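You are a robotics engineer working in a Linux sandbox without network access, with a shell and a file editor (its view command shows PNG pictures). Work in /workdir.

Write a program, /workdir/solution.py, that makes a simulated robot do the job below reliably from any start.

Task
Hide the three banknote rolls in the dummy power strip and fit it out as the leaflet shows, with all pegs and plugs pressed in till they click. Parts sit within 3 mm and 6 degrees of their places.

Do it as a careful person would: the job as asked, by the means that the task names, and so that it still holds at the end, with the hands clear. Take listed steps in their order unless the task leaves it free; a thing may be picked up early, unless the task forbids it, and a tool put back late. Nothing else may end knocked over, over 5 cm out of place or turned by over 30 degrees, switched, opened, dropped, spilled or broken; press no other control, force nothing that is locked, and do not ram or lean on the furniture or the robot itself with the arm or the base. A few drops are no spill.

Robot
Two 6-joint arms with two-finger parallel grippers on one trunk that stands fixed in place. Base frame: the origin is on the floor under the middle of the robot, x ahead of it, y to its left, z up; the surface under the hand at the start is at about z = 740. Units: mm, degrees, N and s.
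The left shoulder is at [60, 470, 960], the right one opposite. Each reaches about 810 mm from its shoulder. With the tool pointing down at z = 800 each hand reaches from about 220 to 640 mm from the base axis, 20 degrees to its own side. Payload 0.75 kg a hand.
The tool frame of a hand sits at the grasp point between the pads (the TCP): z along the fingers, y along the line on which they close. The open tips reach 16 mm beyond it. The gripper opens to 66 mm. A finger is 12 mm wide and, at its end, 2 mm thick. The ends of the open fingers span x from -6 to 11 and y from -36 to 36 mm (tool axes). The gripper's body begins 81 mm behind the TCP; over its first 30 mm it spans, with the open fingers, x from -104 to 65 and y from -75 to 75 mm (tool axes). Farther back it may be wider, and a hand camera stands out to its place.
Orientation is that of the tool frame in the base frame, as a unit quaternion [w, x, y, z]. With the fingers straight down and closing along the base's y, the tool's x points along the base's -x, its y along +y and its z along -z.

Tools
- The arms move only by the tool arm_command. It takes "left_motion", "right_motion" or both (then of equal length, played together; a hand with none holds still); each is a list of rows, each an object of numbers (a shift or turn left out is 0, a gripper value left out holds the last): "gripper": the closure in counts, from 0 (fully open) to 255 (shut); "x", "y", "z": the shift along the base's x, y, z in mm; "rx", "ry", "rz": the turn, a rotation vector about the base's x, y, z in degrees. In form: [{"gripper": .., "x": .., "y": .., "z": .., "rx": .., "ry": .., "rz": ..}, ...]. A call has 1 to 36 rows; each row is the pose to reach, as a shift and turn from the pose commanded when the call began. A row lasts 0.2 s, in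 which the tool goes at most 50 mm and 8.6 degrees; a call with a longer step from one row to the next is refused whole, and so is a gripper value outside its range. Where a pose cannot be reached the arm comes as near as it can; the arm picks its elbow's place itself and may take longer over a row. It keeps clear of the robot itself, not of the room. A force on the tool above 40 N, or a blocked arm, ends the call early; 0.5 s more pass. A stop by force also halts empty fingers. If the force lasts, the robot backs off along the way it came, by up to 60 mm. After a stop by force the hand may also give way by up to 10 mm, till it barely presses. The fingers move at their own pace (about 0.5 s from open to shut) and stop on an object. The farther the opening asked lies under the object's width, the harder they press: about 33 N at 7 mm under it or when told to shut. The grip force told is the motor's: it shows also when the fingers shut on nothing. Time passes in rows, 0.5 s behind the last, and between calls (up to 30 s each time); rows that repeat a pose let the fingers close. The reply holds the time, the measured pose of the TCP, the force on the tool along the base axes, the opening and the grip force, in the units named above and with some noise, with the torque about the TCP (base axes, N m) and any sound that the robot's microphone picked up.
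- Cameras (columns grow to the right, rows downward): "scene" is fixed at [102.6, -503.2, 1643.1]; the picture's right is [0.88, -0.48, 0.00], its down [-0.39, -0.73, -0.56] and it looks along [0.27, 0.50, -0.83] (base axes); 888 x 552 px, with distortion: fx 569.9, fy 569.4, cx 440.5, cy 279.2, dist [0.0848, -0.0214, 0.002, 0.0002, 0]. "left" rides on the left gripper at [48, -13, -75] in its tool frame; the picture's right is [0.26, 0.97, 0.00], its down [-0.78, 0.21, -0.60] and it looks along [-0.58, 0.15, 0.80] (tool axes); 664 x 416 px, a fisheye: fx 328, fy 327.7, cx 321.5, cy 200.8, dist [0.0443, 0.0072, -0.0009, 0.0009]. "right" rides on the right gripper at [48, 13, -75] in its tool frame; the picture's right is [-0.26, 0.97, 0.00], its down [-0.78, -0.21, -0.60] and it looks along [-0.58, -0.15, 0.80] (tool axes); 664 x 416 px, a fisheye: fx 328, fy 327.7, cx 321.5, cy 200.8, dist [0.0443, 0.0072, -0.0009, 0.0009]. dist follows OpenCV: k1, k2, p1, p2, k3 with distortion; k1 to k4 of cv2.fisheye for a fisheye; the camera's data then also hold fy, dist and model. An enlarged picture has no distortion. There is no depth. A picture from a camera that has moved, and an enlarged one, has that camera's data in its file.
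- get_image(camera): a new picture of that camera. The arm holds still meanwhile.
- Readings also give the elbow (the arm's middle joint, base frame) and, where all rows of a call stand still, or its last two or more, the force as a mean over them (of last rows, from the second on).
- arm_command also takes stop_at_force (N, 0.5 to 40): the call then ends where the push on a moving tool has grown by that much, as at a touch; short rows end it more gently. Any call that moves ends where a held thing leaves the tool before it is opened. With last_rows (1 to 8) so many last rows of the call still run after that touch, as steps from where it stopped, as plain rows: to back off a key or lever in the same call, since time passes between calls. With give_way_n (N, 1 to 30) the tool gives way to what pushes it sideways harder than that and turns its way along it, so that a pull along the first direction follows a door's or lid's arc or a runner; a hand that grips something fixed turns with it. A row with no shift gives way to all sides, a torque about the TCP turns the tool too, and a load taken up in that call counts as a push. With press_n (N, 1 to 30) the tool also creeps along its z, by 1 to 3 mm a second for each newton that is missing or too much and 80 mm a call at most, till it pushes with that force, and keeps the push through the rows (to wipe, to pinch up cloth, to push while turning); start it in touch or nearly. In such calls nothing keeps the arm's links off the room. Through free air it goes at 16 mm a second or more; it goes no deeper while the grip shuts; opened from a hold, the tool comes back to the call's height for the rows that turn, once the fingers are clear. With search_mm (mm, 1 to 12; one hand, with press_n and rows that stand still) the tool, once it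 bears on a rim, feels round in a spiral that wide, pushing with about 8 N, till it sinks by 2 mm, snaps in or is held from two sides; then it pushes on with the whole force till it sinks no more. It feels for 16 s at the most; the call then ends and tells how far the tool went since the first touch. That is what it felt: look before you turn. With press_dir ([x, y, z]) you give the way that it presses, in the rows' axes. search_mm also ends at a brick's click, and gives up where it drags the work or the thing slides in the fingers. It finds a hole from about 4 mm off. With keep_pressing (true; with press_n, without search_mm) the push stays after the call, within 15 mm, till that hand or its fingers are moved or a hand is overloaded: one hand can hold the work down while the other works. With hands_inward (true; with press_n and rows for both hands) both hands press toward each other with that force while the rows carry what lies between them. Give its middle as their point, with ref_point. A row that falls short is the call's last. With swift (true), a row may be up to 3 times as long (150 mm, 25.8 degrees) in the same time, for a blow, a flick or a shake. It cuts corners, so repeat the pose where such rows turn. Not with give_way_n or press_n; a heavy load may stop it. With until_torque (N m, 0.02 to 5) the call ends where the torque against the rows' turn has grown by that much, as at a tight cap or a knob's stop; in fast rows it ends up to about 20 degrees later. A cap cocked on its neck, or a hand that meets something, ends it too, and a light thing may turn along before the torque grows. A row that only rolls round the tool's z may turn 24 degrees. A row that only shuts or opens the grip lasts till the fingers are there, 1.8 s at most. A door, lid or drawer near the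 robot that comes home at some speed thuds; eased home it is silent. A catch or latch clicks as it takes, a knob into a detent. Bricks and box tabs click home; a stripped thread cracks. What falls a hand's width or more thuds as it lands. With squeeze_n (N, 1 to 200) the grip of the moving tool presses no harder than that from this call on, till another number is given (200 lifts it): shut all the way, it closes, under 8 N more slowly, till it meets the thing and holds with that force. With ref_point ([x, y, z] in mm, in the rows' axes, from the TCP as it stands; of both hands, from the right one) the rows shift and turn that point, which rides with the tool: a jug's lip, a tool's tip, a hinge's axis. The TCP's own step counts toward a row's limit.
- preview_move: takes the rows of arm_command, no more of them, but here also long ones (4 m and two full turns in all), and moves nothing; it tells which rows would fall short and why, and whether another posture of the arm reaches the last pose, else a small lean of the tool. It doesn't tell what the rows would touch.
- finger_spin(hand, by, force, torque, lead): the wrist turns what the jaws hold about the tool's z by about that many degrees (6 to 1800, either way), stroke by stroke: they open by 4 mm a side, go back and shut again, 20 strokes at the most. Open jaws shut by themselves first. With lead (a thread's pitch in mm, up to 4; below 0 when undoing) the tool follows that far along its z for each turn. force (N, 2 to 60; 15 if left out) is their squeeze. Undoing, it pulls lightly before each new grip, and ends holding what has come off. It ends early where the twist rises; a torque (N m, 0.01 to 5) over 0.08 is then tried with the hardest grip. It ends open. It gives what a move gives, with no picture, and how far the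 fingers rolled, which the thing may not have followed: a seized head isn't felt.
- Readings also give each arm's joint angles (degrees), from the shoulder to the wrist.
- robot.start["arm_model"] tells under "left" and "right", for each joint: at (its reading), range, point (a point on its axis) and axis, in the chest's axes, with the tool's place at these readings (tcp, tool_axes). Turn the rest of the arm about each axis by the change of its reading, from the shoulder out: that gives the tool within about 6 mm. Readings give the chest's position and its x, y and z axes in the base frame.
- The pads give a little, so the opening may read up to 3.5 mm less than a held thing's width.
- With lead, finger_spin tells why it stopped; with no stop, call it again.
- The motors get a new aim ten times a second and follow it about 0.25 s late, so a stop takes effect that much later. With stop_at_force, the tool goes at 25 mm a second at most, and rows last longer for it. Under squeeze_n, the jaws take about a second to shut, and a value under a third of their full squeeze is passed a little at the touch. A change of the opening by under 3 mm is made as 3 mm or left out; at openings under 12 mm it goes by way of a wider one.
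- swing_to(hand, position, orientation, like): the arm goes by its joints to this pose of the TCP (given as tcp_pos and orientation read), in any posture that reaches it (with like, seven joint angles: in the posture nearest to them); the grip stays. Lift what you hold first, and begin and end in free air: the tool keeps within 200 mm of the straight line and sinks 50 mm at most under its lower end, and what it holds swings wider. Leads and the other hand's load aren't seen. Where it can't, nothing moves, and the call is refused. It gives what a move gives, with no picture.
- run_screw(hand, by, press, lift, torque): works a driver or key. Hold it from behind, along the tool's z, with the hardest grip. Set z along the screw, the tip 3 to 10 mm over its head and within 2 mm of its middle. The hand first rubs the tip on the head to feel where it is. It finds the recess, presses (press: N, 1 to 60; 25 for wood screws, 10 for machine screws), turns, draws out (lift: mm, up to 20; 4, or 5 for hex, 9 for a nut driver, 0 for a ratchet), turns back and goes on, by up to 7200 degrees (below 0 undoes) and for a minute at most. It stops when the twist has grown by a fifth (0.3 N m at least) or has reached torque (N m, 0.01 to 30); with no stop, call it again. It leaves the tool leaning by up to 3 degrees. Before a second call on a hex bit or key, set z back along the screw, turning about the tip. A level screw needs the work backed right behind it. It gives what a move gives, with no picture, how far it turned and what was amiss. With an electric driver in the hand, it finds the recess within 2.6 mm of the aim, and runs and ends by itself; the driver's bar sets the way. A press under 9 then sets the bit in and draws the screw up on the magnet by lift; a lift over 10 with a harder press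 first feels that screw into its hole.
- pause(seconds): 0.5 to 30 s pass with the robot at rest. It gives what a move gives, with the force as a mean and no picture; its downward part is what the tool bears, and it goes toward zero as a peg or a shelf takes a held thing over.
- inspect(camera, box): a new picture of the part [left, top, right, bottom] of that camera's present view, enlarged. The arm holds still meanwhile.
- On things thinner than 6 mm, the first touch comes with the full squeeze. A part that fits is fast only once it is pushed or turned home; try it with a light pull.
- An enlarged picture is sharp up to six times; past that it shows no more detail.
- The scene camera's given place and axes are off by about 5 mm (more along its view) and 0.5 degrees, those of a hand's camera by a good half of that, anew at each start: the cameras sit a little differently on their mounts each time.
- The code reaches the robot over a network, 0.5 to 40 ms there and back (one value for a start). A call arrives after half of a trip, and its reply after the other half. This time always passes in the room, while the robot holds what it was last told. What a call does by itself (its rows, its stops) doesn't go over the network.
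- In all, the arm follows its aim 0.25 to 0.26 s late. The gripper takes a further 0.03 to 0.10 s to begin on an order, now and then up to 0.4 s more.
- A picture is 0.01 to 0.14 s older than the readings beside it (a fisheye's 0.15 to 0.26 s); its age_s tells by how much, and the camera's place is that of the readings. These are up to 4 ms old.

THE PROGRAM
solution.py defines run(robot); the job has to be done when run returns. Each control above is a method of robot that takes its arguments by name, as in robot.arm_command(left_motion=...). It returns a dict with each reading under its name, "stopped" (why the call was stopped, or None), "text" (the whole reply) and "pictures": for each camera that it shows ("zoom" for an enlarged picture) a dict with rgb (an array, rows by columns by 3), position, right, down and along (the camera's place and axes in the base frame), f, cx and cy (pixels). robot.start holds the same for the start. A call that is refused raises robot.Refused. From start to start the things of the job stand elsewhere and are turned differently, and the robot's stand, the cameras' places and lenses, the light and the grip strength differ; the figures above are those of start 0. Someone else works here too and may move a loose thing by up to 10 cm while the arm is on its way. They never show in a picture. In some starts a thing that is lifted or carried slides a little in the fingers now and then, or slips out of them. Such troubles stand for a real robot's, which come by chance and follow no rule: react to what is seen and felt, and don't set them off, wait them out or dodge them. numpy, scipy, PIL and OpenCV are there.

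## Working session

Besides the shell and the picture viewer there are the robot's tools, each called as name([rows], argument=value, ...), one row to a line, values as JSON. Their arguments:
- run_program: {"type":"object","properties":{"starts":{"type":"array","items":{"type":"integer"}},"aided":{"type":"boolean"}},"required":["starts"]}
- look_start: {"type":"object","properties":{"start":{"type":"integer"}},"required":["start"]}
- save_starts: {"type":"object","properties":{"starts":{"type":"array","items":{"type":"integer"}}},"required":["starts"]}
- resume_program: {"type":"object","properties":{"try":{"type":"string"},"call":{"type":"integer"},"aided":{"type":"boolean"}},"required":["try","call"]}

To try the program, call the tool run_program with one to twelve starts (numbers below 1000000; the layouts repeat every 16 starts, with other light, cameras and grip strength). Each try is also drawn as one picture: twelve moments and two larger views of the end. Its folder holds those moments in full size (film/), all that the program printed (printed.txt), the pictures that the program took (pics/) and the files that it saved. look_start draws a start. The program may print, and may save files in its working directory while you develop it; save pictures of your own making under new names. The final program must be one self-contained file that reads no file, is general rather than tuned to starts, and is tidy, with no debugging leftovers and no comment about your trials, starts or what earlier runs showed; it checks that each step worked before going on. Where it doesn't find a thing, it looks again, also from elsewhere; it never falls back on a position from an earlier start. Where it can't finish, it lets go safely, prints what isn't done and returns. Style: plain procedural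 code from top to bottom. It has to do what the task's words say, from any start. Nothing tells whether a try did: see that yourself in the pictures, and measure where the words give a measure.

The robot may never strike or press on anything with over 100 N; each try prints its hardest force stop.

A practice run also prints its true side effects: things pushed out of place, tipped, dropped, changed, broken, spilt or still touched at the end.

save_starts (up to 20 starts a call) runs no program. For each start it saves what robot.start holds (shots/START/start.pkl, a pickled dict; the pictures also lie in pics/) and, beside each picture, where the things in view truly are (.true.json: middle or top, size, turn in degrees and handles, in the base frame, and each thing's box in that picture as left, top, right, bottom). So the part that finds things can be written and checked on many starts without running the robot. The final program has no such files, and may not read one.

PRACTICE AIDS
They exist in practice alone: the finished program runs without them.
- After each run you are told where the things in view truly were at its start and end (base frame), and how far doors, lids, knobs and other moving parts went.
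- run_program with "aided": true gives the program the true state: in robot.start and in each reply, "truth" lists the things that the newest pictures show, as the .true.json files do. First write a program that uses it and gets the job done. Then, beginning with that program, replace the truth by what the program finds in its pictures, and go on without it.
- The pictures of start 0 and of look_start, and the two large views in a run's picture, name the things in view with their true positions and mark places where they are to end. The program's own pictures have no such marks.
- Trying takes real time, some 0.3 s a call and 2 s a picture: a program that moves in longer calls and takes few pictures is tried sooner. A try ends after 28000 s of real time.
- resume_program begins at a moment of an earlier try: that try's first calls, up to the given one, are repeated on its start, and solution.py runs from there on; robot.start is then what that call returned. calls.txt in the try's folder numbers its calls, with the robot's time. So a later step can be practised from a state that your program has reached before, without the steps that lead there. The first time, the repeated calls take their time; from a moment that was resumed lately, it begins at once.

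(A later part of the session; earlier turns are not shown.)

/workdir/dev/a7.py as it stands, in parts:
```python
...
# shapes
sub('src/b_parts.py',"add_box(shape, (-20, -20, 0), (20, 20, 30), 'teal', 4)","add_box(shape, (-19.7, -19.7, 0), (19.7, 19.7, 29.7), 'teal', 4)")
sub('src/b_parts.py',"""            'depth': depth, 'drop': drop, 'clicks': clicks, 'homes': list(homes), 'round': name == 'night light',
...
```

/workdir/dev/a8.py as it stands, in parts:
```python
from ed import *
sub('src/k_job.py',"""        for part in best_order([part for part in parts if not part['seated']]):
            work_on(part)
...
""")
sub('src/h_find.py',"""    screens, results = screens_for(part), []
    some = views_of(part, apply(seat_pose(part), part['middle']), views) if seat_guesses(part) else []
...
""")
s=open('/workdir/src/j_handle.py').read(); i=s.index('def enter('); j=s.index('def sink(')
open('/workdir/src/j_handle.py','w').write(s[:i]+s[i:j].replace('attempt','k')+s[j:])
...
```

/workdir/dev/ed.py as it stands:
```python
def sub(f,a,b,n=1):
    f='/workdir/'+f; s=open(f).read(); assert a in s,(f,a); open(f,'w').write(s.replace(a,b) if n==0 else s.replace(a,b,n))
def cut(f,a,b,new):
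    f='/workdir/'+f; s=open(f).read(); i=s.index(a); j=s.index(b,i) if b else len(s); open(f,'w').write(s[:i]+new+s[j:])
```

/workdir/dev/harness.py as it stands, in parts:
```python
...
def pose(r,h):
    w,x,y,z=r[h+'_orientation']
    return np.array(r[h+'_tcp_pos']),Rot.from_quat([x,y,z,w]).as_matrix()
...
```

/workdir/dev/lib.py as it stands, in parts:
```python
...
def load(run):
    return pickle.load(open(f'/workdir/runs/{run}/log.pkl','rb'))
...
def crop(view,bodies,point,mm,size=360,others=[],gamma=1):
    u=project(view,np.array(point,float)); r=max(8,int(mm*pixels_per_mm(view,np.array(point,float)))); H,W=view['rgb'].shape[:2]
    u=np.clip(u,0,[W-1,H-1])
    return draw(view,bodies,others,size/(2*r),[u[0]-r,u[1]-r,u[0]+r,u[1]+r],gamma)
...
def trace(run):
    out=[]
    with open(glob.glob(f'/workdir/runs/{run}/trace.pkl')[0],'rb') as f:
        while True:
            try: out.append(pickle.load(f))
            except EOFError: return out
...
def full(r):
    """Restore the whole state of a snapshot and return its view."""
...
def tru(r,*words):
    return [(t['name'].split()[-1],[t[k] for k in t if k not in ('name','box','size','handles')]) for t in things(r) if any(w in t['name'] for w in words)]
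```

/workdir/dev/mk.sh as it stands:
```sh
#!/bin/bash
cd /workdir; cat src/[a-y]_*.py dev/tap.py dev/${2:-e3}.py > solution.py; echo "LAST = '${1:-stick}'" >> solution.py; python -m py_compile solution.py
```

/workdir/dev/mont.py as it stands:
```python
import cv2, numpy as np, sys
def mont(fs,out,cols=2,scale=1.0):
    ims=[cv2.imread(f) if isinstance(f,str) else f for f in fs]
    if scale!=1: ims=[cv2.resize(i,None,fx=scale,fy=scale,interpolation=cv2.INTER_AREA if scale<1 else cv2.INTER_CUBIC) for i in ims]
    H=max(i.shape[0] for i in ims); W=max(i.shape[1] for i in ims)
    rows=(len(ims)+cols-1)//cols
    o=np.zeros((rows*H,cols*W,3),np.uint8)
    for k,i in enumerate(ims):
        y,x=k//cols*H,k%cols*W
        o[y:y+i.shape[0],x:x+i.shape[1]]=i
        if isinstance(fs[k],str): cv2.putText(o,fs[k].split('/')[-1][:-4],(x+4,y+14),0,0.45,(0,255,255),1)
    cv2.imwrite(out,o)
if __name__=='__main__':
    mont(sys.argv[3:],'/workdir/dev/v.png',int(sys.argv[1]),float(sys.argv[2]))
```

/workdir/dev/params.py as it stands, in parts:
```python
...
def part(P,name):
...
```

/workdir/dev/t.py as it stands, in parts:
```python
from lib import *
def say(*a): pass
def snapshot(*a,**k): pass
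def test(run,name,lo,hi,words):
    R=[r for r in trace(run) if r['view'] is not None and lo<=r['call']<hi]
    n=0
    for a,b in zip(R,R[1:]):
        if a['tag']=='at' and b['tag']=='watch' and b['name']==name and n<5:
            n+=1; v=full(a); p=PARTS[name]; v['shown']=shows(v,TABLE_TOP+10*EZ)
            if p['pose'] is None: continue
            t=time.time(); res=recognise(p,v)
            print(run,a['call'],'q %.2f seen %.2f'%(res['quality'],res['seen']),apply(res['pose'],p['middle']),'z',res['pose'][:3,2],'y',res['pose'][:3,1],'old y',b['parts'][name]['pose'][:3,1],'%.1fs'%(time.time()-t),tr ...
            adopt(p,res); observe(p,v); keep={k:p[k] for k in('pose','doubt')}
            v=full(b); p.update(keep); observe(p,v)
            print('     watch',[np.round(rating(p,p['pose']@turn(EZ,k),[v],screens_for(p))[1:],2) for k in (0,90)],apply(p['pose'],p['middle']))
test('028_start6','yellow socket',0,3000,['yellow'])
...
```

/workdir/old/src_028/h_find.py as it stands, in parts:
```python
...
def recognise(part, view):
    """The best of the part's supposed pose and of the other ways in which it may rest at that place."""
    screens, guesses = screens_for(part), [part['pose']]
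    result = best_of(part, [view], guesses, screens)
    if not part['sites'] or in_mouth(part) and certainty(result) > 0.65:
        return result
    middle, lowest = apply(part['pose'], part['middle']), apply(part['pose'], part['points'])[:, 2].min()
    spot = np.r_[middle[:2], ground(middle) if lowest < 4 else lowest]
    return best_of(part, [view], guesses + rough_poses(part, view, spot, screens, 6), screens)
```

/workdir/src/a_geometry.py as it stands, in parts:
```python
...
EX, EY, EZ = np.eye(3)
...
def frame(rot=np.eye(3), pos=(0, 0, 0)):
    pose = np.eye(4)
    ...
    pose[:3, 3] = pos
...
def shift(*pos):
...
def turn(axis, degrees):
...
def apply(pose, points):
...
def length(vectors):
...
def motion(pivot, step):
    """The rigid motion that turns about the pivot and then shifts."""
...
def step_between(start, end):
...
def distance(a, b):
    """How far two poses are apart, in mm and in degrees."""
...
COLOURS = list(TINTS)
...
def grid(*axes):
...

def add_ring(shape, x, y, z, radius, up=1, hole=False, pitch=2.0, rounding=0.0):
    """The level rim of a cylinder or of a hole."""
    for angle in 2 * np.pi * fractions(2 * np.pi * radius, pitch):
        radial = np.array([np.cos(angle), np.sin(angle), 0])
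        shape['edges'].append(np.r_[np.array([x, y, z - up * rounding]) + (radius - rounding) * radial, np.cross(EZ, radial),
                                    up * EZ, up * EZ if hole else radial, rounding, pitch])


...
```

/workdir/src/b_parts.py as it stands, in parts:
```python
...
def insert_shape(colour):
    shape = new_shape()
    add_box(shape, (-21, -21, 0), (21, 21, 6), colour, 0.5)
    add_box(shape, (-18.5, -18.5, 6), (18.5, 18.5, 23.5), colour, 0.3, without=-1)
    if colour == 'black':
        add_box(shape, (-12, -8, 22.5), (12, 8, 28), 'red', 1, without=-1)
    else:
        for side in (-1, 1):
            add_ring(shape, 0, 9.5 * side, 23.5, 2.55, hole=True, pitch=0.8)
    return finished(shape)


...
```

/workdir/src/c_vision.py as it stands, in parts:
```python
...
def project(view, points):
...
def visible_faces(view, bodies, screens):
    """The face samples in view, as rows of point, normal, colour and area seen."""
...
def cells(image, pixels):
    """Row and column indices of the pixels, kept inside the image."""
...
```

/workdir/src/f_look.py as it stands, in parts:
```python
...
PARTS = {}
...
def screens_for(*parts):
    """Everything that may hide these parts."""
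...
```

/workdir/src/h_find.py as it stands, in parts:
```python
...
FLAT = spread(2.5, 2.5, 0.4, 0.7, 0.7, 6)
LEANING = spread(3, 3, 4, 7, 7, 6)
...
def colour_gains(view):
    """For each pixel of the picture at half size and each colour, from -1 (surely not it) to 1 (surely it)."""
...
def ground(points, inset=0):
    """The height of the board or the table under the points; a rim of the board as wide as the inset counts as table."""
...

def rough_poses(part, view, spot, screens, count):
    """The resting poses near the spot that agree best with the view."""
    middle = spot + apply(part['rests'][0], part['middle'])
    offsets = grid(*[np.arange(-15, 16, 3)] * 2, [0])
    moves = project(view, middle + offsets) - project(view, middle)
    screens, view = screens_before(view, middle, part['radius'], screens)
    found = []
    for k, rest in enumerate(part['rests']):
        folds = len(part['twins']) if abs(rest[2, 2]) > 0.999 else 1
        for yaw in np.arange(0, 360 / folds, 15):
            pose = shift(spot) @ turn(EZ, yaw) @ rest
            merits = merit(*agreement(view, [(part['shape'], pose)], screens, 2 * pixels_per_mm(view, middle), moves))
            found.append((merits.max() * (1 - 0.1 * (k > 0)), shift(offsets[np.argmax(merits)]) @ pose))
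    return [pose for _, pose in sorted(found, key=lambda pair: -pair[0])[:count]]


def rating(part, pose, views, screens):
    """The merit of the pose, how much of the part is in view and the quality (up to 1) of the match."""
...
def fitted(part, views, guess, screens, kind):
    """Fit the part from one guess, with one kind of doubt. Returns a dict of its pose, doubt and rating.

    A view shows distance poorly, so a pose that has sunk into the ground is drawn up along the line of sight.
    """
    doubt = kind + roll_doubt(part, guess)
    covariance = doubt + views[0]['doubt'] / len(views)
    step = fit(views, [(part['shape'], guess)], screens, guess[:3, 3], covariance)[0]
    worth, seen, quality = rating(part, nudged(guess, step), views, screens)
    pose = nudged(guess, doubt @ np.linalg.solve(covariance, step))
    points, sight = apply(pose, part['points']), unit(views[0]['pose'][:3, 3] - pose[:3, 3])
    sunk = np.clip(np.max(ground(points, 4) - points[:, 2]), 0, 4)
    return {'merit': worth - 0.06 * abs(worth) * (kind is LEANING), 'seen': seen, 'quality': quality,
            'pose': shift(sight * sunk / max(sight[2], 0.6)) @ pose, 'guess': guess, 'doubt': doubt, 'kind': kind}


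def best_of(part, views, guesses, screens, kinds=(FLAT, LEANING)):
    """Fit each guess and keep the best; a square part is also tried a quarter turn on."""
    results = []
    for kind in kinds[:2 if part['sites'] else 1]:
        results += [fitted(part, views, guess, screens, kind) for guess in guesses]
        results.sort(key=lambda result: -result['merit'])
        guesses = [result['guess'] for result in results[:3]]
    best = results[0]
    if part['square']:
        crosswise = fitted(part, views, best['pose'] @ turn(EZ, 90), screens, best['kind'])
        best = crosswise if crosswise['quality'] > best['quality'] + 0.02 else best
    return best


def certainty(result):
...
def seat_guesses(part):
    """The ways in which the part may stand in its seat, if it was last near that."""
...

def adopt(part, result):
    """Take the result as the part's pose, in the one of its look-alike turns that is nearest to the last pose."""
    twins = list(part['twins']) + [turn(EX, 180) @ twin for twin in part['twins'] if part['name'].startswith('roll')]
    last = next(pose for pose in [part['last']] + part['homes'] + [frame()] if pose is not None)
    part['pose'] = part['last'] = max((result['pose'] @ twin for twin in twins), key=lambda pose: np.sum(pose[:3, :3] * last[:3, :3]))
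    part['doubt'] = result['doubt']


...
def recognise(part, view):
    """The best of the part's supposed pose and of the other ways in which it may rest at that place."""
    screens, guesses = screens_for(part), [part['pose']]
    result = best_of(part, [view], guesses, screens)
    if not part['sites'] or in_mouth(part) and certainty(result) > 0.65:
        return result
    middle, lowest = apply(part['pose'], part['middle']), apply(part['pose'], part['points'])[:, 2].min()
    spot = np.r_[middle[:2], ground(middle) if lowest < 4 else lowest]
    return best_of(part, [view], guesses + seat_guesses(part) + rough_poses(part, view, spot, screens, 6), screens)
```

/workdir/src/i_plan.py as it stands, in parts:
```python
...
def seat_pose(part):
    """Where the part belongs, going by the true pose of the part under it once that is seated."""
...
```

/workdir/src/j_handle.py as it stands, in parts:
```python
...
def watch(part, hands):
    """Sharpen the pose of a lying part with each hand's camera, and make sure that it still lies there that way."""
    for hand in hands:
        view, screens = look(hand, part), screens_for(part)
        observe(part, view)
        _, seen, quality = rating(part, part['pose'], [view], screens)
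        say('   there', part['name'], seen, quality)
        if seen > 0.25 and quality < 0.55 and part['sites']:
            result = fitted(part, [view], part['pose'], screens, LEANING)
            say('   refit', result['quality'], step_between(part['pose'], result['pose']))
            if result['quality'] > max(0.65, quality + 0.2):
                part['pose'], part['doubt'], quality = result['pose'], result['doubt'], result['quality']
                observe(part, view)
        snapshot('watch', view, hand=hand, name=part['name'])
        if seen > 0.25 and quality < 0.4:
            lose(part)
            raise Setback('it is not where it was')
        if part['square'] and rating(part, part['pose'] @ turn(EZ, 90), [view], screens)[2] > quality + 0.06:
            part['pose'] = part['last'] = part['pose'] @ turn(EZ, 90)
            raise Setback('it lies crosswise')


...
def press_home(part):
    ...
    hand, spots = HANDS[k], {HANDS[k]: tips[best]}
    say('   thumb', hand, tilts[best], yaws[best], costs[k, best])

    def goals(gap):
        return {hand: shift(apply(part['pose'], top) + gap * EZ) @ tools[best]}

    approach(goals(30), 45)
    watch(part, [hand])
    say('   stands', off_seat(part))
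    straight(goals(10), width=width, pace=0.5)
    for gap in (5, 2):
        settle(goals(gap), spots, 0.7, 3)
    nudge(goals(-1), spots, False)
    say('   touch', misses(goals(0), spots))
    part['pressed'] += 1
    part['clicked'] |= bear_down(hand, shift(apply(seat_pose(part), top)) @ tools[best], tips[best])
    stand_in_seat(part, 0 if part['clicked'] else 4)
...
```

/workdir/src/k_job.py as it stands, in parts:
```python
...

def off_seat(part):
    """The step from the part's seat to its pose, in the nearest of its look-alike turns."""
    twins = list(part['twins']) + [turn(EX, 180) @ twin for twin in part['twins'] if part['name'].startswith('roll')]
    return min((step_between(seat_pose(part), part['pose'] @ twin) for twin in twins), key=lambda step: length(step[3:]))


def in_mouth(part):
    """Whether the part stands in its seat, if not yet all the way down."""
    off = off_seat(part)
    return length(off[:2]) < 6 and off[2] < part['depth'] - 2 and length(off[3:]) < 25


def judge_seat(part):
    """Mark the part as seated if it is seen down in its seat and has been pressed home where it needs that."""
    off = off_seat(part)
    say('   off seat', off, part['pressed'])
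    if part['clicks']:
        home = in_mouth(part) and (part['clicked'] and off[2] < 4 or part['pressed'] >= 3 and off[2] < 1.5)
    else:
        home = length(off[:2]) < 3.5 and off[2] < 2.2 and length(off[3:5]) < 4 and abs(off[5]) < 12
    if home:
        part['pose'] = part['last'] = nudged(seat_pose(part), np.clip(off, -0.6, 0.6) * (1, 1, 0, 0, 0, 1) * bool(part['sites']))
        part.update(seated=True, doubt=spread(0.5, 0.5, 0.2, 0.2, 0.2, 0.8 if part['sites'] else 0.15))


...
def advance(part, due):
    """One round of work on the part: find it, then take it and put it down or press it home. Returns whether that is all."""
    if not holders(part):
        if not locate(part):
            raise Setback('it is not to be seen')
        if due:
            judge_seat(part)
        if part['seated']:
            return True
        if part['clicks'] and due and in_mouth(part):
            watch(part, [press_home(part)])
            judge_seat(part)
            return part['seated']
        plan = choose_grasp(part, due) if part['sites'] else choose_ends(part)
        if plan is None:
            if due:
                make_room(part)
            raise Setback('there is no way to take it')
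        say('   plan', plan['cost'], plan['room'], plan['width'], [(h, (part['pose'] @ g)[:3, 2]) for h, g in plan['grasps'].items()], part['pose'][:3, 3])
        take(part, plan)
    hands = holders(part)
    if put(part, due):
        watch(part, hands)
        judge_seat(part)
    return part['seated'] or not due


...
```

```bash
cd /workdir/dev; export OMP_NUM_THREADS=1; cat > t2.py <<'E'
from lib import *
def say(*a): pass
R=[r for r in trace('028_start14') if r['view'] is not None]
print([(r['call'],r['tag'][0],r.get('name')) for r in R if 850<r['call']<1000 and 'charger' in r.get('name','')][:50])
ims=[]
for c in (1241,1252,1263):
    a=min(R,key=lambda r:abs(r['call']-c)); v=full(a); p=PARTS['charger']; scr=screens_for(p)
    print(c,[ (n,q['pose'][:3,3]) for n,q in PARTS.items() if q['pose'] is not None and q['clicks']], len(seat_guesses(p)))
    for g in seat_guesses(p):
        for kind in (FLAT,LEANING):
            r=fitted(p,[v],g,scr,kind); print('   %.0f q %.2f seen %.2f'%(r['merit'],r['quality'],r['seen']),r['pose'][:3,3])
    r=best_of(p,[v],seat_guesses(p),scr); w=recognise(p,v); print(w['merit'])
    pt=apply(r['pose'],p['middle'])
    ims+=[crop(v,b,pt,50,300,scr,gamma=1.3) for b in ([],[(p['shape'],r['pose'])],[(p['shape'],w['pose'])])]
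mont([cv2.resize(i,(300,300)) for i in ims],'v.png',3,1)
E
python t2.py | cut -c1-400
```

```text
[(851, 'l', 'charger'), (853, 'l', 'charger'), (857, 'l', 'charger'), (860, 'l', 'charger'), (864, 'l', 'charger'), (877, 'l', 'charger')]
1241 [('left peg', array([  1.05, 147.47,  53.69])), ('right peg', array([   0.57, -147.22,   53.73])), ('charger', array([  1.43,  56.13, 107.19])), ('adaptor', array([ 1.55, -0.13, 58.98])), ('night light', array([  1.07, -53.57,  59.32])), ('repeller', array([   1.29, -107.51,   59.01])), ('stick', array([-170.04, -364.95,   13.46]))] 3
   1096 q 0.71 seen 0.92 [ 1.62 54.91 59.06]
   1282 q 0.87 seen 0.96 [ 0.66 54.67 64.45]
   1479 q 0.95 seen 0.93 [ 1.26 55.96 64.93]
   1387 q 0.95 seen 0.95 [ 0.28 55.36 65.15]
   1116 q 0.72 seen 0.93 [ 1.23 57.71 70.89]
   1383 q 0.94 seen 0.95 [-0.07 55.43 65.62]
1650.8363430162728
1252 [('left peg', array([  1.05, 147.47,  53.69])), ('right peg', array([   0.57, -147.22,   53.73])), ('charger', array([  1.94,  56.06, 106.4 ])), ('adaptor', array([ 1.55, -0.13, 58.98])), ('night light', array([  1.07, -53.57,  59.32])), ('repeller', array([   1.29, -107.51,   59.01])), ('stick', array([-170.04, -364.95,   13.46]))] 3
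   1214 q 0.78 seen 0.89 [ 1.73 53.47 59.09]
   1466 q 0.99 seen 0.93 [ 0.52 53.86 64.22]
   1494 q 0.95 seen 0.92 [ 1.27 54.45 64.84]
   1442 q 0.98 seen 0.93 [ 0.25 53.9  64.66]
   1130 q 0.72 seen 0.92 [ 1.04 56.84 70.91]
   1491 q 1.01 seen 0.94 [-0.01 53.94 65.08]
1773.9177625105658
1263 [('left peg', array([  1.05, 147.47,  53.69])), ('right peg', array([   0.57, -147.22,   53.73])), ('charger', array([  1.91,  56.01, 106.41])), ('adaptor', array([ 1.55, -0.13, 58.98])), ('night light', array([  1.07, -53.57,  59.32])), ('repeller', array([   1.29, -107.51,   59.01])), ('stick', array([-170.04, -364.95,   13.46]))] 3
   1201 q 0.76 seen 0.90 [ 1.98 54.69 59.11]
   1399 q 0.95 seen 0.93 [ 0.58 55.11 63.91]
   1487 q 0.95 seen 0.91 [ 1.15 55.77 64.89]
   1365 q 0.84 seen 0.81 [-4.96 55.49 67.91]
   1110 q 0.71 seen 0.91 [ 1.05 58.22 70.89]
   1248 q 0.99 seen 0.93 [-0.23 55.28 65.48]
1487.210139359357
```

View /workdir/dev/v.png

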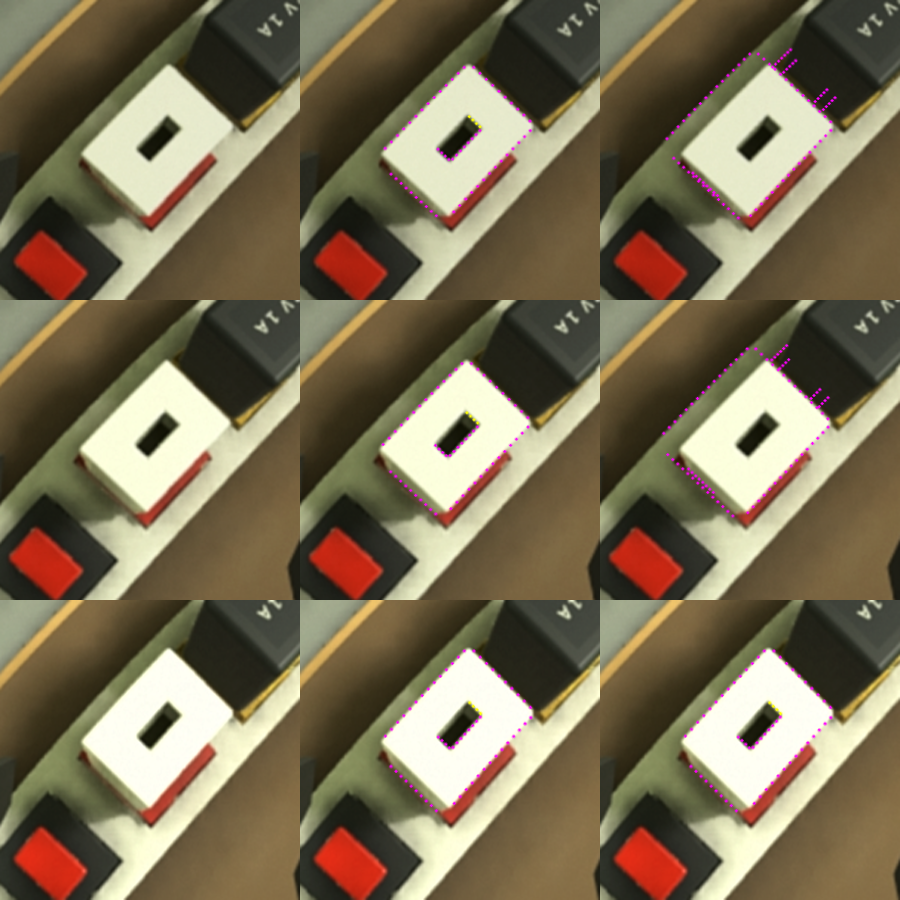

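```bash
cd /workdir/dev; cat > a9.py <<'E'
from ed import *
sub('src/h_find.py',"return {'merit': worth - 0.06 * abs(worth) * (kind is LEANING), 'seen'","return {'merit': worth - abs(worth) * (1 - min(1, max(0, quality)) ** 2 * (0.94 if kind is LEANING else 1)), 'seen'")
sub('src/h_find.py',"""    best = results[0]
    if part['square']:
        crosswise = fitted(part, views, best['pose'] @ turn(EZ, 90), screens, best['kind'])
        best = crosswise if crosswise['quality'] > best['quality'] + 0.02 else best
    return best
""","""    if part['square']:
        results.append(fitted(part, views, results[0]['pose'] @ turn(EZ, 90), screens, results[0]['kind']))
    return max(results, key=lambda result: result['merit'])
""")
sub('src/h_find.py',"""    screens, guesses = screens_for(part), [part['pose']]
    result = best_of(part, [view], guesses, screens)
    if not part['sites'] or in_mouth(part) and certainty(result) > 0.65:
""","""    screens, guesses = screens_for(part), [part['pose']] + seat_guesses(part)
    result = best_of(part, [view], guesses, screens)
    if not part['sites'] or in_mouth(part, result['pose']) and certainty(result) > 0.65:
""")
sub('src/h_find.py',"guesses + seat_guesses(part) + rough_poses","guesses + rough_poses")
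sub('src/h_find.py','''    twins = list(part['twins']) + [turn(EX, 180) @ twin for twin in part['twins'] if part['name'].startswith('roll')]
    last = next(pose for pose in [part['last']] + part['homes'] + [frame()] if pose is not None)
    part['pose'] = part['last'] = max((result['pose'] @ twin for twin in twins), key=lambda pose: np.sum(pose[:3, :3] * last[:3, :3]))
''','''    last = next(pose for pose in [part['last']] + part['homes'] + [frame()] if pose is not None)
    part['pose'] = part['last'] = nearest_twin(part, result['pose'], last)
''')
sub('src/h_find.py','def adopt(part, result):','''def nearest_twin(part, pose, aim):
    """Of the poses in which the part looks the same, the one whose turn is nearest to the aim's."""
    twins = list(part['twins']) + [turn(EX, 180) @ twin for twin in part['twins'] if part['name'].startswith('roll')]
    return max((pose @ twin for twin in twins), key=lambda pose: np.sum(pose[:3, :3] * aim[:3, :3]))


def adopt(part, result):''')
cut('src/k_job.py','def off_seat','def judge_seat','''def off_seat(part, pose):
    """The step from the part's seat to the pose."""
    return step_between(seat_pose(part), nearest_twin(part, pose, seat_pose(part)))


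def in_mouth(part, pose):
    """Whether the part stands in its seat at this pose, if not yet all the way down."""
    off = off_seat(part, pose)
    return length(off[:2]) < 6 and off[2] < part['depth'] - 2 and length(off[3:]) < 25


''')
sub('src/k_job.py',"    off = off_seat(part)\n    say","    off = off_seat(part, part['pose'])\n    say")
sub('src/k_job.py',"home = in_mouth(part) and","home = in_mouth(part, part['pose']) and")
sub('src/k_job.py',"due and in_mouth(part):","due and in_mouth(part, part['pose']):")
sub('src/j_handle.py',"off_seat(part))","off_seat(part, part['pose']))")
sub('src/j_handle.py',"""        _, seen, quality = rating(part, part['pose'], [view], screens)
        say('   there'""","""        _, seen, quality = rating(part, part['pose'], [view], screens)
        say('   there'""")
sub('src/j_handle.py',"""        if part['square'] and rating(part, part['pose'] @ turn(EZ, 90), [view], screens)[2] > quality + 0.06:
            part['pose'] = part['last'] = part['pose'] @ turn(EZ, 90)
""","""        crosswise = part['pose'] @ turn(EZ, 90)
        if part['square'] and rating(part, crosswise, [view], screens)[0] > rating(part, part['pose'], [view], screens)[0] + 100:
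            part['pose'] = part['last'] = crosswise
""")
E
python a9.py && grep -n "in_mouth\|off_seat" ../src/*.py && export OMP_NUM_THREADS=1 && python t.py | cut -c1-200 && cat > t2.py <<'E'
from lib import *
def say(*a): pass
K=pickle.load(open('closes.pkl','rb')); n=0; D=[]
for run,a,b in K:
    name=b['name']; v=full(a); p=PARTS[name]
    if p['pose'] is None: continue
    res=recognise(p,v); old=b['parts'][name]['pose']; d=distance(nearest_twin(p,res['pose'],old),old); n+=1
    if d[0]>4 or d[1]>10: print(run,a['call'],name,'q %.2f'%res['quality'],d,res['pose'][2,:3],old[2,:3])
    if p['square']:
        v=full(b); scr=screens_for(p)
        if p['pose'] is not None:
            m=[rating(p,p['pose']@turn(EZ,k),[v],scr)[0] for k in (0,90)]; D.append(m[1]-m[0])
            if m[1]-m[0]>30: print('   crosswise',run,b['call'],name,m)
print(n,np.percentile(D,[0,10,50,90,99]))
E
python t2.py
```

```text
../src/h_find.py:335:    if not part['sites'] or in_mouth(part, result['pose']) and certainty(result) > 0.65:
../src/j_handle.py:318:    say('   stands', off_seat(part, part['pose']))
../src/k_job.py:10:def off_seat(part, pose):
../src/k_job.py:15:def in_mouth(part, pose):
../src/k_job.py:17:    off = off_seat(part, pose)
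../src/k_job.py:23:    off = off_seat(part, part['pose'])
../src/k_job.py:26:        home = in_mouth(part, part['pose']) and (part['clicked'] and off[2] < 4 or part['pressed'] >= 3 and off[2] < 1.5)
../src/k_job.py:105:        if part['clicks'] and due and in_mouth(part, part['pose']):
028_start6 322 q 0.90 seen 1.00 [107.91 305.79   3.59] z [0.06 0.02 1.  ] y [ 0.04  1.   -0.02] old y [-0.98  0.05  0.21] 0.5s [('insert', [[634.0, 356.0, 756.0], 87.0, 12, [740.0, 772.0]])]
     watch [array([0.96, 0.82]), array([0.96, 0.72])] [106.65 306.     4.45]
028_start8 1046 q 0.97 seen 1.00 [-106.36 -208.18   20.36] z [-0.76  0.65  0.04] y [ 0.01 -0.04  1.  ] old y [-0.01  0.04 -1.  ] 0.6s [('repeller', [[428.0, -163.0, 768.0], -19.0, 90, [748.0, 788.0]])
     watch [array([0.67, 0.81]), array([0.67, 0.82])] [-106.36 -207.72   19.5 ]
028_start8 1056 q 0.93 seen 1.00 [-106.49 -207.79   19.99] z [-0.76  0.65  0.02] y [-0.01  0.02 -1.  ] old y [-0.01  0.03 -1.  ] 0.7s [('repeller', [[428.0, -163.0, 768.0], -19.0, 90, [748.0, 788.0]])
     watch [array([0.86, 0.81]), array([0.86, 0.84])] [-105.92 -208.06   19.99]
028_start8 1066 q 0.96 seen 1.00 [-106.48 -207.81   19.96] z [-0.75  0.66  0.01] y [-0.    0.02 -1.  ] old y [-0.    0.02 -1.  ] 0.6s [('repeller', [[428.0, -163.0, 768.0], -19.0, 90, [748.0, 788.0]])
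     watch [array([0.72, 0.82]), array([0.72, 0.83])] [-106.05 -208.     19.94]
028_start8 1111 q 0.95 seen 1.00 [-106.48 -208.14   20.1 ] z [-0.76  0.65  0.01] y [-0.   -0.02  1.  ] old y [-0.02  0.01 -1.  ] 0.6s [('repeller', [[428.0, -163.0, 768.0], -19.0, 90, [748.0, 788.0]])
     watch [array([0.71, 0.75]), array([0.7 , 0.81])] [-106.41 -207.84   19.56]
028_start8 1121 q 0.91 seen 1.00 [-106.61 -207.74   19.76] z [-0.76  0.65  0.01] y [-0.01  0.   -1.  ] old y [-0.01  0.01 -1.  ] 0.6s [('repeller', [[428.0, -163.0, 768.0], -19.0, 90, [748.0, 788.0]])
     watch [array([0.64, 0.8 ]), array([0.63, 0.83])] [-106.46 -208.09   19.75]
028_start14 796 q 0.89 seen 1.00 [  -0.48 -301.44   13.89] z [0.32 0.95 0.04] y [-0.95  0.32  0.01] old y [-0.94  0.33 -0.  ] 0.5s [('charger', [[575.0, -308.0, 761.0], 161.0, 90, [748.0, 774.0]])]
     watch [array([0.96, 0.93]), array([0.93, 0.15])] [  -0.19 -300.76   11.93]
028_start14 832 q 0.86 seen 1.00 [-178.94  -78.66   13.63] z [-0.01  1.    0.03] y [-1.   -0.01 -0.01] old y [-1.   -0.01  0.  ] 0.5s [('charger', [[399.0, -87.0, 761.0], -179.0, 90, [748.0, 774.0]])]
     watch [array([0.74, 0.96]), array([ 0.71, -0.03])] [-179.07  -78.47   12.84]
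028_start14 1241 q 0.95 seen 0.93 [ 1.3  56.14 83.74] z [0.   0.01 1.  ] y [-0.    1.   -0.01] old y [-1.   -0.01  0.  ] 0.2s [('charger', [[578.0, 52.0, 825.0], 90.0, 2, [794.0, 855.0]])]
     watch [array([0.74, 0.95]), array([0.79, 0.08])] [ 1.43 56.2  83.47]
028_start14 1252 q 0.99 seen 0.93 [ 0.93 54.44 83.01] z [0.02 0.03 1.  ] y [-0.    1.   -0.03] old y [-1.   -0.01  0.  ] 0.2s [('charger', [[578.0, 52.0, 825.0], 90.0, 2, [794.0, 855.0]])]
     watch [array([0.73, 0.93]), array([0.78, 0.11])] [ 1.49 54.68 82.94]
028_start14 1263 q 0.99 seen 0.93 [ 0.81 55.86 83.51] z [0.02 0.03 1.  ] y [-0.01  1.   -0.03] old y [-1.   -0.01  0.  ] 0.2s [('charger', [[578.0, 52.0, 825.0], 90.0, 2, [794.0, 855.0]])]
     watch [array([0.82, 0.94]), array([0.88, 0.12])] [ 1.29 55.9  83.32]
027_start1 222 yellow socket q 0.92 [ 0.39 89.95] [ 0.05 -0.05  1.  ] [0.04 0.04 1.  ]
027_start1 340 blue socket q 0.92 [4.77 5.72] [0.08 0.07 0.99] [ 0.02 -0.    1.  ]
027_start2 257 yellow socket q 0.89 [4.05 7.23] [ 0.08 -0.14  0.99] [-0.08  0.02  1.  ]
027_start3 341 yellow socket q 0.94 [12.37  6.18] [-0.13  0.13 -0.98] [-0.04  0.08 -1.  ]
027_start3 351 yellow socket q 0.86 [ 28.48 173.34] [-0.1   0.12 -0.99] [ 0.   -0.01  1.  ]
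027_start3 1080 night light q 0.86 [ 0.49 71.14] [ 0.3   0.95 -0.01] [-0.81  0.59  0.  ]
027_start4 601 blue socket q 0.99 [4.33 8.71] [-0. -0.  1.] [-0.07  0.13  0.99]
027_start5 450 yellow socket q 0.99 [ 3.51 87.83] [-0.02  0.05 -1.  ] [-0.06 -0.19 -0.98]
028_start6 322 yellow socket q 0.90 [ 4.73 89.82] [-0.06 -0.03  1.  ] [-0.01  0.21  0.98]
   crosswise 028_start6 324 yellow socket [np.float64(2168.4630537312796), np.float64(2437.026318291545)]
028_start6 363 blue socket q 0.95 [ 0.64 89.97] [0.05 0.07 1.  ] [-0.08  0.04  1.  ]
   crosswise 028_start6 365 blue socket [np.float64(1540.398868897305), np.float64(1579.6961240032977)]
   crosswise 028_start8 1058 repeller [np.float64(528.8037584981356), np.float64(565.4596160666997)]
   crosswise 028_start8 1113 repeller [np.float64(552.6887394744213), np.float64(584.394529653738)]
   crosswise 028_start8 1133 repeller [np.float64(736.3033041809258), np.float64(768.3365931612803)]
028_start9 221 red socket q 0.97 [4.7  7.72] [-0.09 -0.04  1.  ] [0.   0.14 0.99]
   crosswise 028_start9 1068 repeller [np.float64(923.9203073444813), np.float64(956.9134022735313)]
028_start9 1248 stick q 0.94 [4.41 6.89] [-0.01 -0.    1.  ] [0.   0.12 0.99]
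325 [-1108.42  -800.56  -295.38     1.14    37.98]
```

```bash
cd /workdir/dev; cat > a10.py <<'E'
from ed import *
sub('src/h_find.py',"(1 - min(1, max(0, quality)) ** 2 * (0.94 if kind is LEANING else 1))","(1 - np.clip(quality / 0.86, 0, 1) ** 2 * (0.94 if kind is LEANING else 1))")
E
python a10.py; export OMP_NUM_THREADS=1; cat > t3.py <<'E'
from lib import *
def say(*a): pass
K=pickle.load(open('closes.pkl','rb')); ims=[]
for run,a,b in K:
    if (run,a['call']) in [('027_start1',222),('028_start6',363),('027_start3',341),('027_start3',351),('027_start5',450)]:
        name=b['name']; v=full(a); p=PARTS[name]; res=recognise(p,v); old=b['parts'][name]['pose']; scr=screens_for(p); pt=apply(old,p['middle'])
        print(run,a['call'],name,[np.round(rating(p,res['pose']@turn(EZ,k),[v],scr),2) for k in (0,90)],tru(a,name.split()[0]),pt,res['pose'][:3,1],old[:3,1])
        ims.append([crop(v,bb,pt,40,260,scr,gamma=.8) for bb in ([],[(p['shape'],res['pose'])],[(p['shape'],old)])])
mont([cv2.resize(i[k],(260,260)) for k in range(3) for i in ims],'v.png',5,1)
E
python t3.py
```

```text
027_start1 222 yellow socket [array([3003.57,    1.  ,    0.99]), array([2747.94,    1.  ,    0.92])] [('insert', [[526.0, 404.0, 760.0], 122.0, 0, [748.0, 772.0]])] [ -2.14 354.08  13.01] [-0.54  0.84  0.05] [-0.54  0.84  0.04]
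027_start3 341 yellow socket [array([2147.46,    1.  ,    0.78]), array([2147.46,    1.  ,    0.78])] [('insert', [[674.0, 339.0, 757.0], -170.0, 15, [740.0, 775.0]])] [ 97.48 337.02  -4.26] [-0.98 -0.19  0.07] [-0.98 -0.17  0.08]
027_start3 351 yellow socket [array([1501.11,    1.  ,    0.62]), array([1279.63,    1.  ,    0.54])] [('insert', [[674.0, 339.0, 757.0], -170.0, 15, [740.0, 775.0]])] [ 99.52 338.     1.72] [-0.99 -0.16  0.  ] [ 0.99  0.16 -0.01]
027_start5 450 yellow socket [array([2307.7 ,    0.96,    0.94]), array([2000.56,    0.96,    0.82])] [('insert', [[755.0, 368.0, 752.0], 168.0, 0, [740.0, 764.0]])] [227.37 318.2    1.47] [-0.98  0.21 -0.  ] [ 0.95 -0.24 -0.19]
028_start6 363 blue socket [array([2880.72,    1.  ,    0.96]), array([2661.53,    1.  ,    0.9 ])] [('roll', [[528.0, -32.0, 763.0], 0.0, 90, [749.0, 777.0]]), ('roll', [[529.0, 131.0, 763.0], 1.0, 90, [752.0, 774.0]]), ('roll', [[529.0, 50.0, 763.0], 180.0, 90, [752.0, 774.0]]), ('insert', [[487.0, 428.0, 760.0], -54.0, 0, [748.0, 772.0]])] [-41.12 378.07  14.17] [ 0.58 -0.81 -0.06] [0.81 0.58 0.04]
```

View /workdir/dev/v.png

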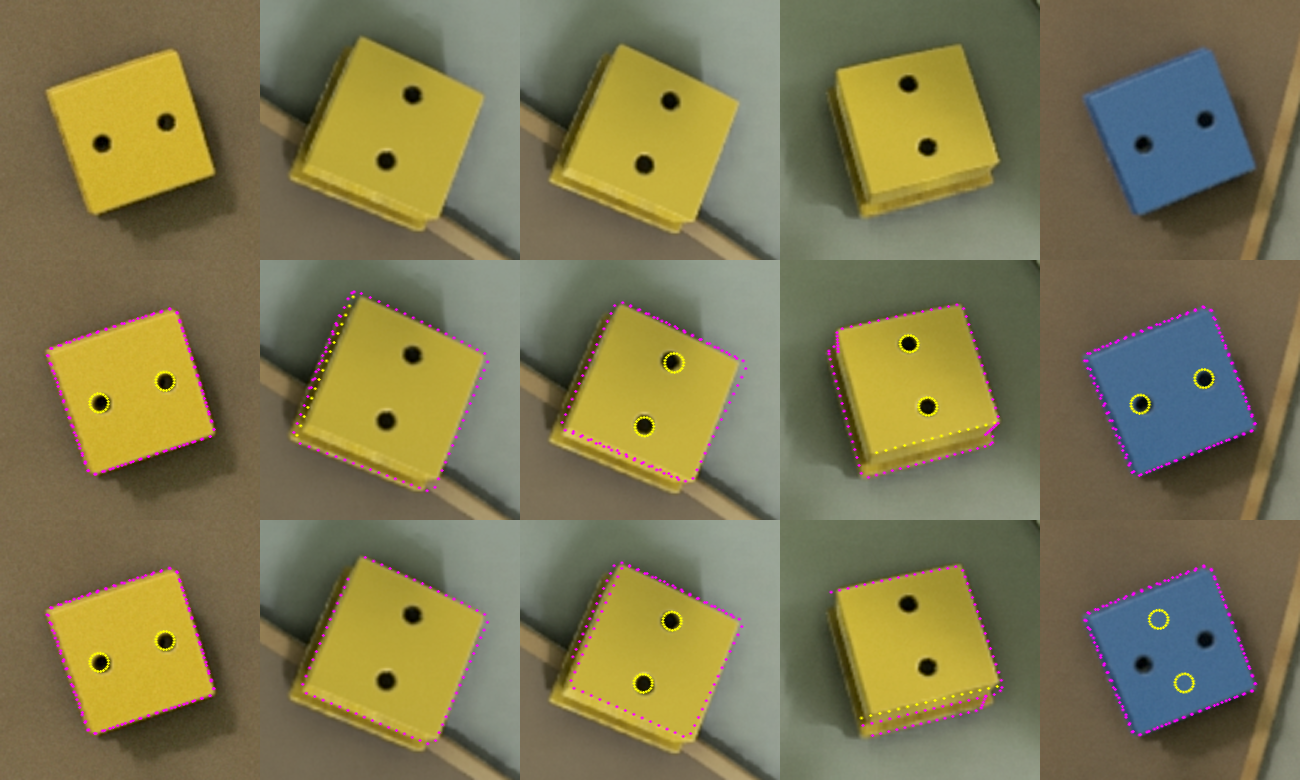

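```bash
cd /workdir/dev; cat > a11.py <<'E'
from ed import *
sub('src/a_geometry.py','''def add_ring(shape, x, y, z, radius, up=1, hole=False, pitch=2.0, rounding=0.0):
    """The level rim of a cylinder or of a hole."""''','''def add_ring(shape, x, y, z, radius, up=1, hole=False, pitch=2.0, rounding=0.0, weight=1):
    """The level rim of a cylinder or of a hole; in a comparison it counts as often as its weight."""''')
sub('src/a_geometry.py',"up * EZ, up * EZ if hole else radial, rounding, pitch])","up * EZ, up * EZ if hole else radial, rounding, weight * pitch])")
sub('src/b_parts.py',"23.5, 2.55, hole=True, pitch=0.8)","23.5, 2.55, hole=True, pitch=0.8, weight=2.5)")
sub('src/h_find.py','''def rough_poses(part, view, spot, screens, count):
    """The resting poses near the spot that agree best with the view."""''','''def over_the_edge(part, pose, eye):
    """The pose tilted as the part comes to rest across the board's edge, in a list; none if it does not lie there."""
    points, middle = apply(pose, part['shape']['faces'][:, :3]), apply(pose, part['middle'])
    if np.ptp(ground(points)) == 0 or points[:, 2].min() > 2:
        return []
    steps = grid([0], [0], [0], range(-24, 25, 3), range(-24, 25, 3), [0])
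    tilted = (points - middle) @ np.swapaxes(Rotation.from_rotvec(steps[:, 3:], degrees=True).as_matrix(), 1, 2) + middle
    lifts = np.max(ground(tilted) - tilted[..., 2], 1)
    best = np.argmin(lifts + length(steps) / 50)
    return [shift((eye - middle) * lifts[best] / (eye - middle)[2]) @ motion(middle, steps[best]) @ pose]


def rough_poses(part, view, spot, screens, count):
    """The resting poses near the spot that agree best with the view."""''')
sub('src/h_find.py',"""    return [pose for _, pose in sorted(found, key=lambda pair: -pair[0])[:count]]
""","""    poses = [pose for _, pose in sorted(found, key=lambda pair: -pair[0])[:count]]
    return poses + [tilted for pose in poses for tilted in over_the_edge(part, pose, view['pose'][:3, 3])]
""")
E
python a11.py; export OMP_NUM_THREADS=1; python t3.py | cut -c1-120; python t2.py; cat > t.py <<'E'
from lib import *
K=pickle.load(open('closes.pkl','rb')); G=[]
for run,a,b in K:
    if b['name'] in ('repeller','charger','adaptor','night light'):
        v=full(a); p=PARTS[b['name']]; pose=b['parts'][b['name']]['pose']
        f=visible_faces(v,[(p['shape'],pose)],screens_for(p)); f=f[f[:,6]==COLOURS.index('grey')]
        if len(f): g=colour_gains(v); G.append(g[(f[:,6].astype(int),)+cells(g[0],project(v,f[:,:3])/2-.25)].mean())
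print('pin gain',np.percentile(G,[10,50,90]))
E
python t.py
```

```text
027_start1 222 yellow socket [array([3162.77,    1.  ,    0.96]), array([2452.95,    1.  ,    0.79])] [('insert', [[526.
027_start3 341 yellow socket [array([2252.93,    0.98,    0.92]), array([1523.19,    0.98,    0.64])] [('insert', [[674.
027_start3 351 yellow socket [array([2310.71,    1.  ,    0.86]), array([2310.71,    1.  ,    0.86])] [('insert', [[674.
027_start5 450 yellow socket [array([2389.94,    0.95,    0.88]), array([1626.58,    0.95,    0.63])] [('insert', [[755.
028_start6 363 blue socket [array([2547.3 ,    1.  ,    0.91]), array([1870.71,    1.  ,    0.7 ])] [('roll', [[528.0, -
027_start2 257 yellow socket q 0.90 [4.74 9.  ] [-0.01 -0.15  0.99] [-0.08  0.02  1.  ]
027_start3 341 yellow socket q 0.89 [  9.99 173.08] [0.01 0.2  0.98] [-0.04  0.08 -1.  ]
027_start3 351 yellow socket q 0.86 [ 28.18 163.17] [ 0.   -0.3  -0.95] [ 0.   -0.01  1.  ]
027_start3 1080 night light q 0.89 [ 0.66 69.25] [ 0.27  0.96 -0.01] [-0.81  0.59  0.  ]
027_start4 601 blue socket q 0.98 [4.33 8.71] [-0. -0.  1.] [-0.07  0.13  0.99]
027_start5 450 yellow socket q 0.92 [ 18.98 168.96] [-0.01 -0.    1.  ] [-0.06 -0.19 -0.98]
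028_start5 911 night light q 0.87 [ 0.51 16.7 ] [ 0.12  0.99 -0.12] [-0.17  0.98 -0.12]
028_start6 322 yellow socket q 0.93 [ 0.09 89.8 ] [-0.22 -0.01  0.98] [-0.01  0.21  0.98]
   crosswise 028_start6 324 yellow socket [np.float64(1966.9750738081489), np.float64(2638.383235208813)]
028_start6 363 blue socket q 0.90 [ 4.41 89.98] [-0.  0.  1.] [-0.08  0.04  1.  ]
   crosswise 028_start6 365 blue socket [np.float64(1328.7979824964139), np.float64(1427.0411202613927)]
   crosswise 028_start8 1058 repeller [np.float64(528.8037584981356), np.float64(565.4596160666997)]
   crosswise 028_start8 1113 repeller [np.float64(552.6887394744213), np.float64(584.394529653738)]
   crosswise 028_start8 1133 repeller [np.float64(736.3033041809258), np.float64(768.3365931612803)]
   crosswise 028_start9 331 blue socket [np.float64(-2077.6806022517726), np.float64(-2011.976878693074)]
   crosswise 028_start9 1068 repeller [np.float64(923.9203073444813), np.float64(956.9134022735313)]
325 [-1108.42  -886.34  -731.14     1.14    81.97]
pin gain [0.07 0.43 0.62]
```

View /workdir/dev/v.png

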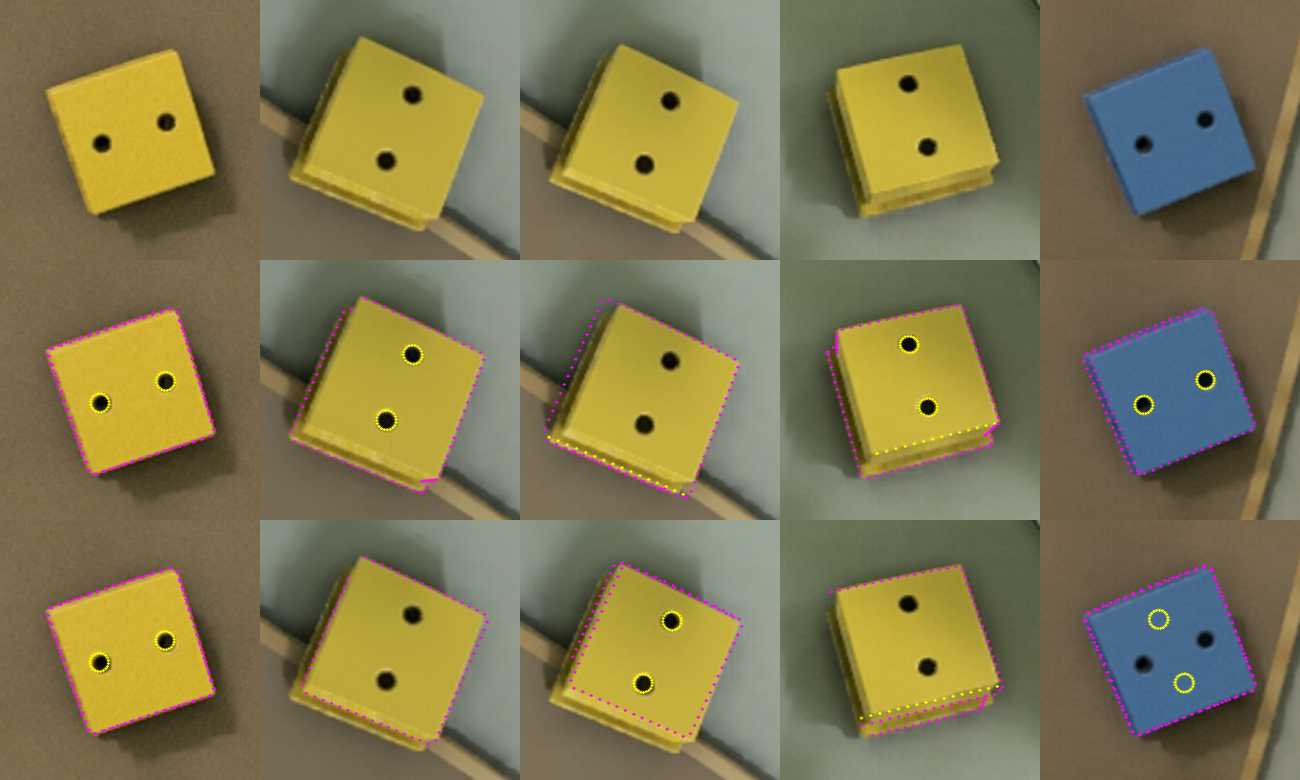

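```bash
cd /workdir/dev; cat > a12.py <<'E'
from ed import *
sub('src/h_find.py',"""    return {'merit': worth - abs(worth) * (1 - np.clip(quality / 0.86, 0, 1) ** 2 * (0.94 if kind is LEANING else 1)), 'seen': seen, 'quality': quality,
""","""    credit = np.clip(quality / 0.86, 0, 1) ** 2 * (0.94 if kind is LEANING else 1) * (0.88 if pose[2, 2] < -0.7 else 1)
    return {'merit': worth - abs(worth) * (1 - credit), 'seen': seen, 'quality': quality,
""")
sub('src/h_find.py',"""        results.append(fitted(part, views, results[0]['pose'] @ turn(EZ, 90), screens, results[0]['kind']))
""","""        pose, kind = results[0]['pose'], results[0]['kind']
        pose = pose @ motion(part['middle'], np.array([0, 0, 0, 180 * (pose[2, 2] < -0.7), 0, 0]))
        results += [fitted(part, views, pose @ turn(EZ, angle), screens, kind) for angle in (0, 90)]
""")
sub('src/h_find.py',"a square part is also tried a quarter turn on.","a square part is also tried a quarter turn on, and right side up.")
E
python a12.py; export OMP_NUM_THREADS=1; python t3.py | cut -c1-120; python t3.py | cut -c1-120; python t2.py | grep -v crosswise
```

```text
027_start1 222 yellow socket [array([3169.13,    1.  ,    0.96]), array([2453.15,    1.  ,    0.79])] [('insert', [[526.
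027_start3 341 yellow socket [array([2318.  ,    0.95,    0.9 ]), array([1609.93,    0.95,    0.66])] [('insert', [[674.
027_start3 351 yellow socket [array([2210.12,    0.95,    0.92]), array([1454.74,    0.95,    0.63])] [('insert', [[674.
027_start5 450 yellow socket [array([2567.23,    0.96,    0.94]), array([1783.44,    0.96,    0.68])] [('insert', [[755.
028_start6 363 blue socket [array([2508. ,    1. ,    0.8]), array([1856.98,    1.  ,    0.64])] [('roll', [[528.0, -32.
027_start1 222 yellow socket [array([3169.13,    1.  ,    0.96]), array([2453.15,    1.  ,    0.79])] [('insert', [[526.
027_start3 341 yellow socket [array([2318.  ,    0.95,    0.9 ]), array([1609.93,    0.95,    0.66])] [('insert', [[674.
027_start3 351 yellow socket [array([2210.12,    0.95,    0.92]), array([1454.74,    0.95,    0.63])] [('insert', [[674.
027_start5 450 yellow socket [array([2567.23,    0.96,    0.94]), array([1783.44,    0.96,    0.68])] [('insert', [[755.
028_start6 363 blue socket [array([2508. ,    1. ,    0.8]), array([1856.98,    1.  ,    0.64])] [('roll', [[528.0, -32.
027_start2 257 yellow socket q 0.90 [4.18 7.51] [ 0.08 -0.15  0.99] [-0.08  0.02  1.  ]
027_start3 341 yellow socket q 0.93 [  9.45 169.85] [0.02 0.26 0.97] [-0.04  0.08 -1.  ]
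027_start3 351 yellow socket q 0.94 [ 6.62 11.5 ] [0.01 0.21 0.98] [ 0.   -0.01  1.  ]
027_start3 1080 night light q 0.93 [ 0.48 69.83] [0.28 0.96 0.01] [-0.81  0.59  0.  ]
027_start4 601 blue socket q 0.91 [4.01 0.25] [ 0.07 -0.14  0.99] [-0.07  0.13  0.99]
027_start5 450 yellow socket q 0.92 [ 19.02 168.96] [ 0.01 -0.    1.  ] [-0.06 -0.19 -0.98]
028_start6 322 yellow socket q 0.94 [ 0.19 90.  ] [-0.21 -0.01  0.98] [-0.01  0.21  0.98]
028_start6 363 blue socket q 0.91 [ 4.37 90.04] [-0.  0.  1.] [-0.08  0.04  1.  ]
028_start6 432 green socket q 0.92 [4.07 0.39] [-0.15 -0.07  0.99] [0.14 0.07 0.99]
028_start8 974 night light q 0.80 [ 0.19 23.35] [ 0.25 -0.96 -0.12] [-0.15 -0.98 -0.12]
028_start9 447 yellow socket q 0.96 [4.07 8.79] [ 0.15 -0.06  0.99] [-0.   -0.06  1.  ]
325 [-1108.42  -886.34  -731.14     1.14    81.97]
```

```bash
cd /workdir; dev/mk.sh x e9 && python - <<'E'
import ast,builtins
src=open('/workdir/solution.py').read(); t=ast.parse(src)
names={n.id for n in ast.walk(t) if isinstance(n,ast.Name) and isinstance(n.ctx,ast.Load)}
defined={n.id for n in ast.walk(t) if isinstance(n,ast.Name) and not isinstance(n.ctx,ast.Load)}|{n.name for n in ast.walk(t) if isinstance(n,(ast.FunctionDef,ast.ClassDef))}|{a.arg for a in ast.walk(t) if isinstance(a,ast.arg)}|{(a.asname or a.name) for a in ast.walk(t) if isinstance(a,ast.alias)}|{h.name for h in ast.walk(t) if isinstance(h,ast.ExceptHandler)}
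print(names-defined-set(dir(builtins)))
E
cp -r src old/src_029
```

```text
set()
```

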